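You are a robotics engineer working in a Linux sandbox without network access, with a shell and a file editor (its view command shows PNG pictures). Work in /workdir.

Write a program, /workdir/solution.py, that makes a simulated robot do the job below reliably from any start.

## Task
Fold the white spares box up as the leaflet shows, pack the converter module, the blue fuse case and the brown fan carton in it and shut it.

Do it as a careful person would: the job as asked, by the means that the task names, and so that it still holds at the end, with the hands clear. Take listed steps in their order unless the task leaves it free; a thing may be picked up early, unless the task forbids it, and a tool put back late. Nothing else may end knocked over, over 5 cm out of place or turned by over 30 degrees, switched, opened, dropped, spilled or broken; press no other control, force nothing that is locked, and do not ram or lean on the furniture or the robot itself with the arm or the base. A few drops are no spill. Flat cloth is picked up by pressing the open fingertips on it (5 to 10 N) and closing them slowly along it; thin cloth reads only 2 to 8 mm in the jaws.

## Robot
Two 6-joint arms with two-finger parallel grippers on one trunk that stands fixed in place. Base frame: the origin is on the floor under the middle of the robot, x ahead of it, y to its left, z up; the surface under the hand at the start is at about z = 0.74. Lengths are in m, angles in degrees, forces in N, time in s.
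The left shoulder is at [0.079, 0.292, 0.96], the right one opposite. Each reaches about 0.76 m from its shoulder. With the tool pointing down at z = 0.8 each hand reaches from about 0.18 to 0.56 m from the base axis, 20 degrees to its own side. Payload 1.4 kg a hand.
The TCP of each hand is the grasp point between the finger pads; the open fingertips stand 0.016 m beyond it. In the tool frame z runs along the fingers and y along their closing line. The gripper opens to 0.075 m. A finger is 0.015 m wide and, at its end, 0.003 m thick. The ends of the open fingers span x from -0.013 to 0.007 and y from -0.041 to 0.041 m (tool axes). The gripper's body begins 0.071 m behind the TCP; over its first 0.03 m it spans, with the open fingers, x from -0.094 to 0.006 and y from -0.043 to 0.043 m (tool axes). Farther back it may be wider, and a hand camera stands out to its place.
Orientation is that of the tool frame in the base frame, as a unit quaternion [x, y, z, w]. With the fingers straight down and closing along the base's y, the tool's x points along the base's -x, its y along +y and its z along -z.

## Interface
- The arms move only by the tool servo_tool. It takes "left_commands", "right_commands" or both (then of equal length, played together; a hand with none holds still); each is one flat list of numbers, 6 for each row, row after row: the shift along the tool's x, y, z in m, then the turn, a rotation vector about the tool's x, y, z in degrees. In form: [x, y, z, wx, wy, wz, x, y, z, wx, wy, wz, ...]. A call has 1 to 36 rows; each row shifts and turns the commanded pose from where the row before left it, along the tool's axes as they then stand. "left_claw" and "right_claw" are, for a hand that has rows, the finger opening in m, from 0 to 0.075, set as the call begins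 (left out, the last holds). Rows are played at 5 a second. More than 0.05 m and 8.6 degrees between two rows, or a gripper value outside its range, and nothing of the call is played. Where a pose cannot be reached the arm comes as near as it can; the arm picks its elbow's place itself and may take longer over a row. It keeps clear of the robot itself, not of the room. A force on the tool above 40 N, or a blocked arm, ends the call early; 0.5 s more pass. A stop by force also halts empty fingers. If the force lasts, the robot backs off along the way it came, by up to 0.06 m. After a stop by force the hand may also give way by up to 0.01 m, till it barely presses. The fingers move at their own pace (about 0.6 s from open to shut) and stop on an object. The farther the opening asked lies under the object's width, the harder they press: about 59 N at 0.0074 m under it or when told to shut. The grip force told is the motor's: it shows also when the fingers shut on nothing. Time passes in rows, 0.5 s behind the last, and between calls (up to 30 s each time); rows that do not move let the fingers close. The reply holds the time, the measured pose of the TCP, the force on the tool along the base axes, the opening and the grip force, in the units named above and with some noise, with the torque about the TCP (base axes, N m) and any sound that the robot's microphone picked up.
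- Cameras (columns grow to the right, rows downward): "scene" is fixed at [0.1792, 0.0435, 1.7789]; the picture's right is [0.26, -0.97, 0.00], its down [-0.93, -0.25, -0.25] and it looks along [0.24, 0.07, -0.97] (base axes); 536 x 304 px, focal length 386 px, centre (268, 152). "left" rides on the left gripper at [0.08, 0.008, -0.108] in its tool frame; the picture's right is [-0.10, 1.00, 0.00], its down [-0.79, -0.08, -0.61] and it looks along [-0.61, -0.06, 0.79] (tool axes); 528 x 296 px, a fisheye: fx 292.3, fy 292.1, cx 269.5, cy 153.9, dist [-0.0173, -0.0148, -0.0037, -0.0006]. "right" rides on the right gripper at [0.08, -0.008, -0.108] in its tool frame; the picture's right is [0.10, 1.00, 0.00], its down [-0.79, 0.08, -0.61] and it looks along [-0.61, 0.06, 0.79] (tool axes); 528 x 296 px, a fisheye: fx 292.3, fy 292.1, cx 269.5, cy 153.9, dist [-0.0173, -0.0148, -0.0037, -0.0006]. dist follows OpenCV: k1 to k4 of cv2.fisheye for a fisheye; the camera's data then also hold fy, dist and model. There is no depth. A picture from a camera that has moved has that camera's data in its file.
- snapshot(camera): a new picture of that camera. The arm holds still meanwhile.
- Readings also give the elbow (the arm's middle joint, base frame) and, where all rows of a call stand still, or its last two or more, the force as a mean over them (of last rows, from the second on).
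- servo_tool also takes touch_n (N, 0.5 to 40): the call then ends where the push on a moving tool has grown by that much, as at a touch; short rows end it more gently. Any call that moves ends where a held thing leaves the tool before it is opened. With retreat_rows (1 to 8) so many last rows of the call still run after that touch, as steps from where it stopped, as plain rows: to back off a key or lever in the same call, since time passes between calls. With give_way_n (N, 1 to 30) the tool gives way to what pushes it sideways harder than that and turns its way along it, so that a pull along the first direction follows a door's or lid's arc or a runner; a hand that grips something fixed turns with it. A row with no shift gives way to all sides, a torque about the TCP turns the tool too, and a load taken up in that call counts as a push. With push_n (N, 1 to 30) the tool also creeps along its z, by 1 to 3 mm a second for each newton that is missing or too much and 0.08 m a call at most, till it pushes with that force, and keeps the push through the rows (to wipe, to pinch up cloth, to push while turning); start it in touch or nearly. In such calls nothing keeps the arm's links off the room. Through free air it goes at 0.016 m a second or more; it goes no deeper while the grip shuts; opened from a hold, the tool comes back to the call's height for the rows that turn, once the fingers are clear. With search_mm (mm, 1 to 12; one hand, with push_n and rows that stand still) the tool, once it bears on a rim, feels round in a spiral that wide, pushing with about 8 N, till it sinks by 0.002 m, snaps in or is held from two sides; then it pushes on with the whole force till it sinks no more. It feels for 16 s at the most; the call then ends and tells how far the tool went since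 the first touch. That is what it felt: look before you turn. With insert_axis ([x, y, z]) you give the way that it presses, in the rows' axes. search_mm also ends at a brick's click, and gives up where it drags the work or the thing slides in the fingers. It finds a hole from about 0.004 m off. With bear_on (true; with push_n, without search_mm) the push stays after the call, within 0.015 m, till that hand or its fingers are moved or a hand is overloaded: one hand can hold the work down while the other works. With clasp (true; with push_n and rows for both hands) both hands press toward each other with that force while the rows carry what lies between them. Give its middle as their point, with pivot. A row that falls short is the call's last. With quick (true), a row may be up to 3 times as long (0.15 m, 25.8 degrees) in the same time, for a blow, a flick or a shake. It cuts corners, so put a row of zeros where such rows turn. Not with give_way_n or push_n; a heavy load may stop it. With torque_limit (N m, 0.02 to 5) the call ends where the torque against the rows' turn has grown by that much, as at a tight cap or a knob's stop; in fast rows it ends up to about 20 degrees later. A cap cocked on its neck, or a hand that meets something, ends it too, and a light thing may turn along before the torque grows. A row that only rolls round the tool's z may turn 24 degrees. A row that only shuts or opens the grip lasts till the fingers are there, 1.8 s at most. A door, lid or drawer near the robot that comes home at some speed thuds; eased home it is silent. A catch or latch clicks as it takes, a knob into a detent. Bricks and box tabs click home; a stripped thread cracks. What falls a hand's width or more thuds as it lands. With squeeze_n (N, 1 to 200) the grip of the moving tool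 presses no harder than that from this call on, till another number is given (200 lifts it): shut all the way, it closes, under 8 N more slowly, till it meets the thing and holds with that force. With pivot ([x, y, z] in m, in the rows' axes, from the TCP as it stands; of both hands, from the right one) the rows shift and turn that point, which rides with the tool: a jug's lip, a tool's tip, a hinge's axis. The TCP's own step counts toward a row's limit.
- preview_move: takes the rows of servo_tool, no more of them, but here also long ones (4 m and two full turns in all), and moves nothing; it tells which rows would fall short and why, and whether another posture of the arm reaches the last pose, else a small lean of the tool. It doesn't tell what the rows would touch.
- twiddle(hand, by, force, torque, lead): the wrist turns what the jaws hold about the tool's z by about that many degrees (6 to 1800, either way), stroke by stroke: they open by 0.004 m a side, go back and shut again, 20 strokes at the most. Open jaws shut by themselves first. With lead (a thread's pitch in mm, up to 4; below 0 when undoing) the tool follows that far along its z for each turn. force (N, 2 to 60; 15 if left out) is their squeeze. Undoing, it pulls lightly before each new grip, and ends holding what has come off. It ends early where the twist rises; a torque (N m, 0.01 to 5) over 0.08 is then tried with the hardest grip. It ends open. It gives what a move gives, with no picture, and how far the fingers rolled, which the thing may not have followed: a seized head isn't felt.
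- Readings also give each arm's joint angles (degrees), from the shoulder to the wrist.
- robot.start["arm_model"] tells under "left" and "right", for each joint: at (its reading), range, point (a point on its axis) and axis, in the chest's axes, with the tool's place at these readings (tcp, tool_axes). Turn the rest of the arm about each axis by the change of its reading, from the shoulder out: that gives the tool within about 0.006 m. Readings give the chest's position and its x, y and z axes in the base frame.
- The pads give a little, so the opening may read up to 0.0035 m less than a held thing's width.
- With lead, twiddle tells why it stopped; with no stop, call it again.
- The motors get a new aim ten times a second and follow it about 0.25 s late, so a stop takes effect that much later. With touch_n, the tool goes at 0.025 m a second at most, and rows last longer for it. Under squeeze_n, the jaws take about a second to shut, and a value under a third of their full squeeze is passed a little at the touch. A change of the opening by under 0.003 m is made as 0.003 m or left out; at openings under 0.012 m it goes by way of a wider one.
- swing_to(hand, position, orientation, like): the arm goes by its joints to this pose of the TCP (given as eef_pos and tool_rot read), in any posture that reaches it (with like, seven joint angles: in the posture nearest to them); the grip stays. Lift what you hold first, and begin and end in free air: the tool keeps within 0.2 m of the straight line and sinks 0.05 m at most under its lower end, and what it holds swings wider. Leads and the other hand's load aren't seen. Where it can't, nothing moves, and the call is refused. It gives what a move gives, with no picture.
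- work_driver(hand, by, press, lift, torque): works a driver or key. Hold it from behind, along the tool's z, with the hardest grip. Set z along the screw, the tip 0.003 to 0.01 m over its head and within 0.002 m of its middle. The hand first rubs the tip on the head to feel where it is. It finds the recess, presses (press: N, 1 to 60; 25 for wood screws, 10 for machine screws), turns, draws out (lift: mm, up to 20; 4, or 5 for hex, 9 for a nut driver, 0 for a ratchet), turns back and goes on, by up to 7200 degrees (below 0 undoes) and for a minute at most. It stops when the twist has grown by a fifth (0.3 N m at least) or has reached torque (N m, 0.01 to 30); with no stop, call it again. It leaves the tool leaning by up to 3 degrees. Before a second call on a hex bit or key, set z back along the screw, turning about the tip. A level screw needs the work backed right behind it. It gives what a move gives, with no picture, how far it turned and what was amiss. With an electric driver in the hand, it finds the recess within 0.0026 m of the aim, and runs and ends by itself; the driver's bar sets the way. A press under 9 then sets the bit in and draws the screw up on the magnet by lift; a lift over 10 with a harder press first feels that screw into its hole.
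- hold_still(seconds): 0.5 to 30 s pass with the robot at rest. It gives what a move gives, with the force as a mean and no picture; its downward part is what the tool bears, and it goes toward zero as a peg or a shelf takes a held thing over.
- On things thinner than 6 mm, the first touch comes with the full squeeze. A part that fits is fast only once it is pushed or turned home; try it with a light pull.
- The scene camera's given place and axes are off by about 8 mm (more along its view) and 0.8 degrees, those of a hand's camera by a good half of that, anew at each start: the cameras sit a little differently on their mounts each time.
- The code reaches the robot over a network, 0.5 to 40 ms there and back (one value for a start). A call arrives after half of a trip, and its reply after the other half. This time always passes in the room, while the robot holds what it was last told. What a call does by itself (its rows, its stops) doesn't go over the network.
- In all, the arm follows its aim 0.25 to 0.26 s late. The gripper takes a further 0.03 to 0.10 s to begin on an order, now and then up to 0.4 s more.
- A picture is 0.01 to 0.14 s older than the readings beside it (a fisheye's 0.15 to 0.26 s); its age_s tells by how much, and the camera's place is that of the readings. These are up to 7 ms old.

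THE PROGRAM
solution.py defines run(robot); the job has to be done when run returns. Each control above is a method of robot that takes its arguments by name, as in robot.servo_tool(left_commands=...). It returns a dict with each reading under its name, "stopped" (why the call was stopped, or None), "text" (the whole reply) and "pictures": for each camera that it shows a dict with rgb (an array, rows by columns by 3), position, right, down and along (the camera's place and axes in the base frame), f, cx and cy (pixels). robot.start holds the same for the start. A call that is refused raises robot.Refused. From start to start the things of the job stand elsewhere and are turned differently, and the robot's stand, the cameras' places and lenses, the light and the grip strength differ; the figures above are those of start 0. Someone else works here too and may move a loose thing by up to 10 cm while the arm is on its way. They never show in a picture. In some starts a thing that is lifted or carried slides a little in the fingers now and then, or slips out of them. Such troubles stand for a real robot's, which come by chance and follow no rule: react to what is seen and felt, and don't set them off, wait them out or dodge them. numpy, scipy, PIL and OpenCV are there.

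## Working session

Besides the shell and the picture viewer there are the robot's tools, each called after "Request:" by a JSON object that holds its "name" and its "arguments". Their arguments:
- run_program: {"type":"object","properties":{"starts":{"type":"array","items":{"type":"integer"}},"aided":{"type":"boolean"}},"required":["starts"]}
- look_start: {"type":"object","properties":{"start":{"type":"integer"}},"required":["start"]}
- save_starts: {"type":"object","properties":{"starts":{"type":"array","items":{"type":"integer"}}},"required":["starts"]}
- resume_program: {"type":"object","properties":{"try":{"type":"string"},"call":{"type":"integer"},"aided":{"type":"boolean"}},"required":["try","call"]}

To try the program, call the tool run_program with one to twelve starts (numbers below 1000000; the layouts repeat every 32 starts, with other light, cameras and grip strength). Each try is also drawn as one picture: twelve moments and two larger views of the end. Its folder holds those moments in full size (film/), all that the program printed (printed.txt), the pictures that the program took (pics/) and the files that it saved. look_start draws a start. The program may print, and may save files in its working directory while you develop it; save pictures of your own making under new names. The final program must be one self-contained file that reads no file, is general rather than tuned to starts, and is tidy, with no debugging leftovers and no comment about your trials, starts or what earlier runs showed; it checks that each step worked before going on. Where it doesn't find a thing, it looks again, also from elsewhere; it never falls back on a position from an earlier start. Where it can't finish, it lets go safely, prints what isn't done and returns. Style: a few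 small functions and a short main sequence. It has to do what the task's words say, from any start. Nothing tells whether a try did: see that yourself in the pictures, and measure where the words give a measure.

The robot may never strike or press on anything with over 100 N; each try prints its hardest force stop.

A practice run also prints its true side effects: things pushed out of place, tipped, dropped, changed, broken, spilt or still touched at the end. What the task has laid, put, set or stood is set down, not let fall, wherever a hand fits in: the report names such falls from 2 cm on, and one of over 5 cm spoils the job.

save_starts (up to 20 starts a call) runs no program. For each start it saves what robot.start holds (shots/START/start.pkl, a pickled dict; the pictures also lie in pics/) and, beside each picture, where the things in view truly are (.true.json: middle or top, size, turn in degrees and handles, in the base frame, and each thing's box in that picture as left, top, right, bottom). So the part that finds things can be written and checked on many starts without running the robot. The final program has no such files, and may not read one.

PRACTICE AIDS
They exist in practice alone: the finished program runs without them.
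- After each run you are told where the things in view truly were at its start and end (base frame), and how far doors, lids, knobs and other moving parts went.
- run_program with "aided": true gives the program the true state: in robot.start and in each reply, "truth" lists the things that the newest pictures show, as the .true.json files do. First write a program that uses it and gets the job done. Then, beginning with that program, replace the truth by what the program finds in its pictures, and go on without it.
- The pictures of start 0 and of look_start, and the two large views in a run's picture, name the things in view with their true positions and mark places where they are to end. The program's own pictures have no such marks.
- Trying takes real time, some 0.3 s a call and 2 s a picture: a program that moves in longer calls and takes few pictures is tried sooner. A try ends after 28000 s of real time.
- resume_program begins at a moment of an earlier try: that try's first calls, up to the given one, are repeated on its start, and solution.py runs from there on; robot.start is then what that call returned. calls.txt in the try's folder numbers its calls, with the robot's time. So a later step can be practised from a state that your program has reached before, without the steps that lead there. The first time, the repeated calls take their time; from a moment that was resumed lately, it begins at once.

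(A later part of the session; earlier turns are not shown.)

```bash
cd /workdir; cat src/bb_table.py; cat dev/wrap.py; cat dev/lib.py; cat solution.py
```

```text
# ---------------------------------------------------------------- the table and the parts on it

def grid(xs, ys, z):
    """Points over a level plane, x along the columns."""
    x, y = np.meshgrid(xs, ys)
    return np.dstack([x, y, np.full(x.shape, float(z))])


class Table:
    """Where the table top is free, where its near edge lies and where the leaflet begins."""
    XS, YS = np.arange(100, 900, 5), np.arange(-600, 800, 5)

    def __init__(self, pictures, frame):
        cells = grid(self.XS, self.YS, TABLE)
        wood, card = np.zeros((2, *cells.shape[:2]))
        for picture in pictures:
            r, g, b = picture.colours(picture.project(cells))
            wood += (b < 0.64 * r) & (b > 0.25 * r) & (np.abs(g - 0.7 * r) < 0.11 * r) & (r > 0.3)
            card += (b > 0.75 * r) & (b > 0.5)
        on_blank = np.any([within(outline, apply(inv(frame), cells), 12) for _, outline in PANELS.values()], axis=0)
        top = cv2.morphologyEx(((wood > card) | on_blank).astype(np.uint8), cv2.MORPH_OPEN, np.ones((7, 7)))
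        labels = cv2.connectedComponents(top)[1]
        self.top = labels == labels[on_blank][0]
        rows = self.top[(self.YS > -200) & (self.YS < 600)]
        self.edge = np.percentile(self.XS[rows.argmax(axis=1)][rows.any(axis=1)], 35)
        leaflet = (card > wood) & ~on_blank & (cells[..., 0] > self.edge + 250) & (np.abs(cells[..., 1] - 300) < 300)
        leaflet = cv2.morphologyEx(leaflet.astype(np.uint8), cv2.MORPH_OPEN, np.ones((13, 9)))
        self.leaflet = cells[leaflet > 0][:, :2]
        self.far = self.leaflet[:, 0].min(initial=900)


class Part:
    """One of the things to pack, known by the look of its top face."""

    def __init__(self, name, size, face, marks, colour):
        self.name, self.size, self.colour, self.pose = name, np.array(size), colour, None
        self.reach = np.array(face) / 2 + 5
        canvas = np.full((400, 400, 3), WOOD, np.float32)
        for (x, y, length, width, ring), shade in marks:
            centre, half = np.array([200 + 4 * x, 200 + 4 * y], int), np.array([2 * length, 2 * width])
            if ring:
                cv2.circle(canvas, centre, int(half[0]), shade, 6 * ring)
            else:
                cv2.rectangle(canvas, centre - half, centre + half, shade, -1)
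        self.canvas = np.log(cv2.GaussianBlur(canvas, (0, 0), 4))

    def template(self, step):
        """Points over the top face, and its colours there."""
        points = grid(*(np.arange(-(r // step), r // step + 1) * step for r in self.reach), self.size[2])
        pixels = (200 + 4 * points).astype(int)
        return points, self.canvas[pixels[..., 1], pixels[..., 0]]

    def find(self, picture, middle, reach):
        """Look for the part within reach of a place; tells whether it is there."""
        def seen(points):
            return np.log(np.dstack(picture.colours(picture.project(points))) + 0.05)

        def likeness(v):
            return cv2.matchTemplate(seen(apply(on_table(*v), points)), colours, cv2.TM_CCOEFF_NORMED)[0, 0]

        points, colours = self.template(2)
        line = np.arange(-reach - 50, reach + 50, 2)
        area, best = grid(line, line, self.size[2]), (0, None)
        for yaw in range(0, 360, 12):
            places = apply(on_table(*middle[:2], yaw), area)
            there = seen(places)
            scores = cv2.matchTemplate(there, colours, cv2.TM_CCOEFF_NORMED)
            centres = tuple(slice(n // 2, n // 2 + m) for n, m in zip(points.shape, scores.shape))
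            scores *= self.colour(*np.moveaxis(np.exp(there), 2, 0))[centres]
            k = np.unravel_index(scores.argmax(), scores.shape)
            best = max(best, (scores[k], [*places[centres][k][:2], yaw]), key=lambda b: b[0])
        if best[0] < 0.4:
            return False
        points, colours = self.template(1)
        fit = minimize(lambda v: -likeness(v), best[1], method='Nelder-Mead', options={
            'initial_simplex': best[1] + 4 * np.eye(4, 3, -1), 'xatol': 0.2, 'fatol': 0.01})
        self.score = -fit.fun
        if -fit.fun > 0.6:
            self.pose = on_table(*fit.x)
        return -fit.fun > 0.6


def share(mask, size):
    """How much of a square round each cell is set."""
    return cv2.blur(mask.astype(np.float32), (size, size))


WOOD = (0.66, 0.47, 0.3)


def spare_parts():
    white, ink = (1.0, 1.0, 1.05), (0.27, 0.22, 0.2)
    return [Part('converter module', (76, 44, 18), (52, 28),
                 [((0, 0, 70, 46, 0), (0.45, 0.45, 0.4)), ((0, 0, 58, 33, 0), (0.58, 0.58, 0.58)),
                  ((0, 0, 44, 16, 0), white), ((0, 0, 38, 4, 0), (0.65, 0.65, 0.65))],
                 lambda r, g, b: (share((g > 1.3 * r) & (g > 1.3 * b), 45) > 0.01) & (share(b > 0.8 * r, 13) > 0.8)),
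            Part('blue fuse case', (70, 45, 19), (58, 33),
                 [((0, 0, 70, 45, 0), (0.18, 0.33, 0.78)), ((0, 0, 54, 22, 0), white),
                  ((0, 0, 48, 5, 0), (0.65, 0.65, 0.65))],
                 lambda r, g, b: share(b > 1.8 * r, 35) > 0.12),
            Part('brown fan carton', (50, 50, 18), (44, 44),
                 [((0, 0, 48, 48, 0), (0.82, 0.63, 0.41)), ((0, 9.5, 21, 21, 1), ink),
                  ((0, -12.25, 39, 6, 0), (0.55, 0.43, 0.3))],
                 lambda r, g, b: share((b < 0.75 * r) & (g < 0.9 * r) & (r > 0.25), 25) > 0.85)]
exec(open('/workdir/dev/lib.py').read())
import traceback
OUT=open('out.txt','w',buffering=1); _print=print
def print(*a): _print(*a,file=OUT)
TRUTH={}; LOG=[]; PICS=[]; N=[0]; FRESH=set(); T0=time.time(); VERB=[0]
def note(r):
    if r.get('truth') is not None: FRESH.clear()
    for t in r.get('truth') or []:
        k=SHORT.get(t['name'],t['name']); TRUTH[k]=t; FRESH.add(k)
def tang(keys=None,fresh=True): return ' '.join('%s %.0f'%(k,t['now']) for k,t in TRUTH.items() if 'now' in t and (k in keys.split() if keys else abs(t['now'])>1.5) and (k in FRESH or not fresh))
_call=Rig.call
def call(self,tool,**kw):
    r=_call(self,tool,**kw); N[0]+=1; note(r)
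    st=r.get('stopped') or ' '.join(k+str(v)[:150] for k,v in r.items() if 'out of reach' in k)
    if st: print(N[0],'STOP',st.split(';')[0][:200],[f.name+':%d'%f.lineno for f in traceback.extract_stack()[-5:-2]])
    LOG.append(dict(n=N[0],tool=tool,kw={k:v for k,v in kw.items() if 'commands' not in k},r={k:v for k,v in r.items() if k not in('pictures','text','truth')},poses=[h.pose for h in self.hands],cmds=[h.command for h in self.hands],
        ang={k:t['now'] for k,t in TRUTH.items() if 'now' in t and k in FRESH},box=TRUTH.get('box'),frame=self.frame,by=[f.name for f in traceback.extract_stack()[-7:-1]]))
    if tool=='snapshot':
        c=kw['camera']; h={h.name:h for h in self.hands}.get(c)
        PICS.append(dict(n=N[0],cam=c,data=r['pictures'][c],camera=None if h is None else h.pose@h.mount,pose=None if h is None else h.pose,gap=h and h.gap,white=h and h.white,truth={k:TRUTH[k] for k in FRESH},frame=self.frame,angles=dict(self.angles)))
    return r
Rig.call=call
_fit=fit_box; FITS=[]
def fit_box(*a,**k):
    r=_fit(*a,**k); FITS.append(r); return r
_see=Rig.see
def see(self,picture,creases=(),**k):
    FITS.clear(); ok=_see(self,picture,creases,**k); PICS[-1].update(ok=ok,creases=creases,fit=FITS[-1]); e=''; bad=not ok or len(FITS)>(2 if creases else 1)
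    if 'box' in FRESH:
        d=to_vector(inv(tframe(TRUTH['box']))@self.frame); e='err '+str(d)
        w=['%s %.0f/%.0f'%(ABB[n],a,TRUTH[ABB[n]]['now']) for n,a in self.angles.items() if ABB[n] in FRESH and (abs(a-TRUTH[ABB[n]]['now'])>4 or n in [c[0] for c in creases])]
        e+=' '+' '.join(w)
    else: e=' '.join('%s %.0f'%(ABB[c[0]],self.angles[c[0]]) for c in creases)
    if bad or creases or VERB[0]: print(N[0],PICS[-1]['cam'][0],'see' if ok else 'MISS',[(f[2],round(float(f[3]),2)) for f in FITS[-(9 if bad else 1):]],np.round(place_of(self.frame)),e)
    return ok
Rig.see=see
def save(rig,tag):
    robot=rig.robot; rig.robot=None; rd=rig.readings; rig.readings=None
    st=dict(rig={k:v for k,v in rig.__dict__.items() if k not in('left','right','hands')},hands=[{k:v for k,v in h.__dict__.items() if k not in('rig','arm')} for h in rig.hands],arms=[h.arm.__dict__ for h in rig.hands],n=N[0],truth=TRUTH)
    pickle.dump(st,open('state_%d.pkl'%N[0],'wb')); rig.robot=robot; rig.readings=rd
    print('##',N[0],tag,'t=%.0f real %.0f'%(rd['clock'],time.time()-T0),tang(fresh=False))
def restore(robot,run,n):
    st=pickle.load(open(glob.glob('/workdir/runs/%s*/state_%d.pkl'%(run,n))[0],'rb')); rig=Rig.__new__(Rig); rig.__dict__.update(st['rig']); rig.robot=robot; rig.hands=[]
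    for d,a in zip(st['hands'],st['arms']):
        h=Hand.__new__(Hand); h.__dict__.update(d); h.rig=rig; h.arm=Arm.__new__(Arm); h.arm.__dict__.update(a); rig.hands.append(h)
    rig.left,rig.right=rig.hands; N[0]=n; TRUTH.update(st['truth']); rig.readings=robot.start; note(robot.start)
    if 'clock' not in robot.start: rig.readings=[l['r'] for l in pickle.load(open(glob.glob('/workdir/runs/%s*/log.pkl'%run)[0],'rb'))['log'] if l['n']<=n and 'clock' in l['r']][-1]
    return rig
def dump():
    for p in PICS:
        p['data']=dict(p['data']); p['data']['rgb']=cv2.imencode('.png',p['data']['rgb'])[1]
    pickle.dump(dict(log=LOG,pics=PICS),open('log.pkl','wb'))
import glob,pickle,time,json,sys,os
SRC=os.environ.get('SRC','/workdir/src')
exec(compile(''.join(open(f).read() for f in sorted(glob.glob(SRC+'/[a-z]*_*.py'))),'ALL','exec'))
np.set_printoptions(precision=1,suppress=True,linewidth=220)
KEY=dict(zip('fw wt iw bw lid fl sR efR ebR wR sL efL ebL wL'.split(),NAMES[1:])); ABB={v:k for k,v in KEY.items()}
SHORT={'white spares box left side':'sL','white spares box right side':'sR','white spares box left front ear':'efL','white spares box right front ear':'efR',
'white spares box left back ear':'ebL','white spares box right back ear':'ebR','white spares box front wall':'fw','white spares box wall top':'wt','white spares box inner wall':'iw',
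'white spares box back wall':'bw','white spares box lid':'lid','white spares box left lid wing':'wL','white spares box right lid wing':'wR','white spares box lid flap':'fl','white spares box':'box'}
def draw(p,frame,angles,tag=''):
    im=p.data['rgb'][:,:,::-1].copy(); im[p.free==0]+=np.uint8([40,0,0])*(im[p.free==0]<200); e=Edges(p,frame,angles); f,seen,n,br=e.find(p,frame,angles,2.5)
    for u,k in zip(p.project(e.points(frame,angles)),f): cv2.circle(im,(int(u[0]*16),int(u[1]*16)),16,(255,0,0) if k else (0,0,255),-1,cv2.LINE_AA,4)
    cv2.putText(im,tag,(4,14),0,.5,(0,255,0),1); return im
def sheet(ims,c=3,f='/workdir/v/m.png',size=(528,296)):
    ims=[cv2.resize(i,size) if size else i for i in ims]
    while len(ims)%c: ims.append(ims[0]*0)
    cv2.imwrite(f,np.vstack([np.hstack(ims[i:i+c]) for i in range(0,len(ims),c)]))
def shot_truth(i):
    T={}
    for f in glob.glob('/workdir/shots/%d/pics/*.true.json'%i):
        d=json.load(open(f)); d=d if isinstance(d,list) else d.get('things',d)
        for t in d: T[SHORT.get(t['name'],t['name'])]=t
    return T
def tframe(t): return on_table(t['centre'][0]*1000,t['centre'][1]*1000,t['yaw'])
def load(run):
    L=pickle.load(open(glob.glob('/workdir/runs/%s*/log.pkl'%run)[0],'rb'))
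    for p in L['pics']:
        p['data']['rgb']=cv2.imdecode(p['data']['rgb'],1); p['pic']=Picture(p['data'],p['camera'],p.get('white'))
        if p['pose'] is not None:
            gap=1000*[l for l in L['log'] if l['n']<=p['n'] and 'clock' in l['r']][-1]['r'][p['cam']+'_finger_gap'] if 'gap' not in p else p['gap']
            for side in(1,-1): p['pic'].cover(apply(p['pose'],(FINGER+[0,gap/2,0])*[1,side,1]))
            p['pic'].cover(apply(p['pose'],PALM))
    return L
exec(open('/workdir/dev/wrap.py').read())
def run(robot):
    try: main(robot)
    finally: dump()
def main(robot):
    rig=Rig(robot); VERB[0]=1
    for h in rig.hands: h.park()
    scene=find_blank(rig); print('blank',scene is not None,place_of(rig.frame))
    for h in rig.hands:
        calibrate(rig,h,(15,15,1)); print(h.offsets,place_of(rig.frame)); save(rig,'cal')
        for tgt in((0,-130,0),(0,200,0),(-120,0,0),(120,0,0)):
            for ar,d in((-75,230),(0,200),(75,230),(0,420)):
                try:
                    if h.view(apply(rig.frame,tgt),ar,d): rig.see(h.photo())
                except Trouble: print('trouble',h.pose[:3,3])
        if h is rig.left: h.park()
    rig.scene()
    for part in spare_parts():
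        t=TRUTH.get(part.name)
        if t and h.view(np.array(t['centre'])*1000,0,230) and part.find(h.photo(),np.array(t['centre'])*1000,50):
            T=tip_at(part.pose[:3,3]*[1,1,0]+[0,0,TABLE+19],h.pose[:3,:3]); h.go(raised(T,20),gap=0); h.go(T,press=5,step=5,still=2)
            print(part.name,'seen z',part.pose[2,3]-TABLE,'touched',apply(h.pose,FINGERTIP)[2]-TABLE-part.size[2]); h.go(T,press=9,still=2); print(apply(h.pose,FINGERTIP)[2]-TABLE-part.size[2]); h.lift(60)
    save(rig,'end')
```

```bash
cd /workdir; ls runs | tail -20; ls shots/0 shots/0/pics; cat shots/0/pics/*scene*.true.json | head -c 5000
```

```text
064_start0
065_start0
066_start0
067_start0
068_start0
069_start0
070_start0
071_start0
072_start0
073_start0
074_start0
075_start0
076_start0
077_start10
077_start18
077_start6
077_start9
078_start20
078_start27
078_start9
shots/0:
pics
start.pkl

shots/0/pics:
000_left.json
000_left.png
000_left.true.json
000_right.json
000_right.png
000_right.true.json
000_scene.json
000_scene.png
000_scene.true.json
{"time_s": 0.0, "things": [{"name": "white spares box", "centre": [0.415, 0.133, 0.741], "size": [0.203, 0.163, 0.003], "yaw": -5.0, "tilt": 0, "foot_top_z": [0.74, 0.743], "box": [216, 131, 294, 209]}, {"name": "converter module", "centre": [0.571, -0.081, 0.749], "size": [0.076, 0.044, 0.018], "yaw": -130.0, "tilt": 0, "foot_top_z": [0.74, 0.758], "box": [328, 117, 356, 146]}, {"name": "white spares box inside", "top": [0.415, 0.135, 0.743], "size": [0.176, 0.126], "yaw": -5.0}, {"name": "blue fuse case", "centre": [0.406, -0.308, 0.749], "size": [0.07, 0.045, 0.019], "yaw": -120.0, "tilt": 0, "foot_top_z": [0.74, 0.759]}, {"name": "brown fan carton", "centre": [0.434, -0.145, 0.749], "size": [0.05, 0.05, 0.018], "yaw": 18.0, "tilt": 0, "foot_top_z":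 [0.74, 0.758], "box": [345, 173, 366, 193]}, {"name": "white spares box left side", "centre": [0.287, 0.144, 0.741], "moves": "turns", "axis": [0.09, 1.0, 0.0], "pivot": [0.314, 0.142, 0.741], "now": 0.0, "shut_open": [90.0, 0.0], "box": [207, 190, 269, 228]}, {"name": "white spares box back wall", "centre": [0.424, 0.241, 0.741], "moves": "turns", "axis": [1.0, -0.09, 0.0], "pivot": [0.422, 0.214, 0.741], "now": -0.0, "shut_open": [90.0, 0.0], "box": [195, 151, 228, 185]}, {"name": "white spares box left back ear", "centre": [0.297, 0.251, 0.741], "handles": [[0.309, 0.273, 0.741]], "moves": "turns", "axis": [1.0, -0.09, 0.0], "pivot": [0.293, 0.222, 0.741], "now": 0.0, "shut_open": [90.0, 0.0], "box": [188, 183, 211, 207]}, {"name": "white spares box front wall", "centre": [0.406, 0.025, 0.741], "moves": "turns", "axis": [-1.0, 0.09, 0.0], "pivot": [0.408, 0.052, 0.741], "now": -0.0, "shut_open": [90.0, 0.0], "box": [270, 141, 313, 217]}, {"name": "white spares box left front ear", "centre": [0.278, 0.037, 0.741], "handles": [[0.287, 0.014, 0.741]], "moves": "turns", "axis": [-1.0, 0.09, 0.0], "pivot": [0.28, 0.066, 0.741], "now": -0.0, "shut_open": [90.0, 0.0], "box": [262, 210, 289, 232]}, {"name": "white spares box wall top", "centre": [0.403, -0.005, 0.741], "moves": "turns", "axis": [-1.0, 0.09, 0.0], "pivot": [0.403, -0.001, 0.741], "now": -0.0, "shut_open": [90.0, 0.0], "box": [289, 148, 314, 216]}, {"name": "white spares box right side", "centre": [0.543, 0.122, 0.741], "moves": "turns", "axis": [-0.09, -1.0, 0.0], "pivot": [0.516, 0.124, 0.741], "now": 0.0, "shut_open": [90.0, 0.0], "box": [251, 108, 299, 140]}, {"name": "white spares box lid", "centre": [0.433, 0.344, 0.741], "moves": "turns", "axis": [1.0, -0.09, 0.0], "pivot": [0.427, 0.267, 0.741], "now":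 0.0, "shut_open": [90.0, 0.0], "box": [157, 100, 205, 180]}, {"name": "white spares box left lid wing", "centre": [0.317, 0.357, 0.741], "handles": [[0.301, 0.371, 0.741]], "moves": "turns", "axis": [0.09, 1.0, 0.0], "pivot": [0.337, 0.352, 0.741], "now": 0.0, "shut_open": [90.0, 0.0], "box": [165, 173, 193, 189]}, {"name": "white spares box right back ear", "centre": [0.552, 0.229, 0.741], "handles": [[0.55, 0.252, 0.741]], "moves": "turns", "axis": [1.0, -0.09, 0.0], "pivot": [0.55, 0.2, 0.741], "now": 0.0, "shut_open": [90.0, 0.0]}, {"name": "white spares box inner wall", "centre": [0.4, -0.034, 0.741], "handles": [[0.399, -0.052, 0.741]], "moves": "turns", "axis": [-1.0, 0.09, 0.0], "pivot": [0.403, -0.008, 0.741], "now": -0.0, "shut_open": [90.0, 0.0], "box": [291, 149, 332, 221]}]}
```

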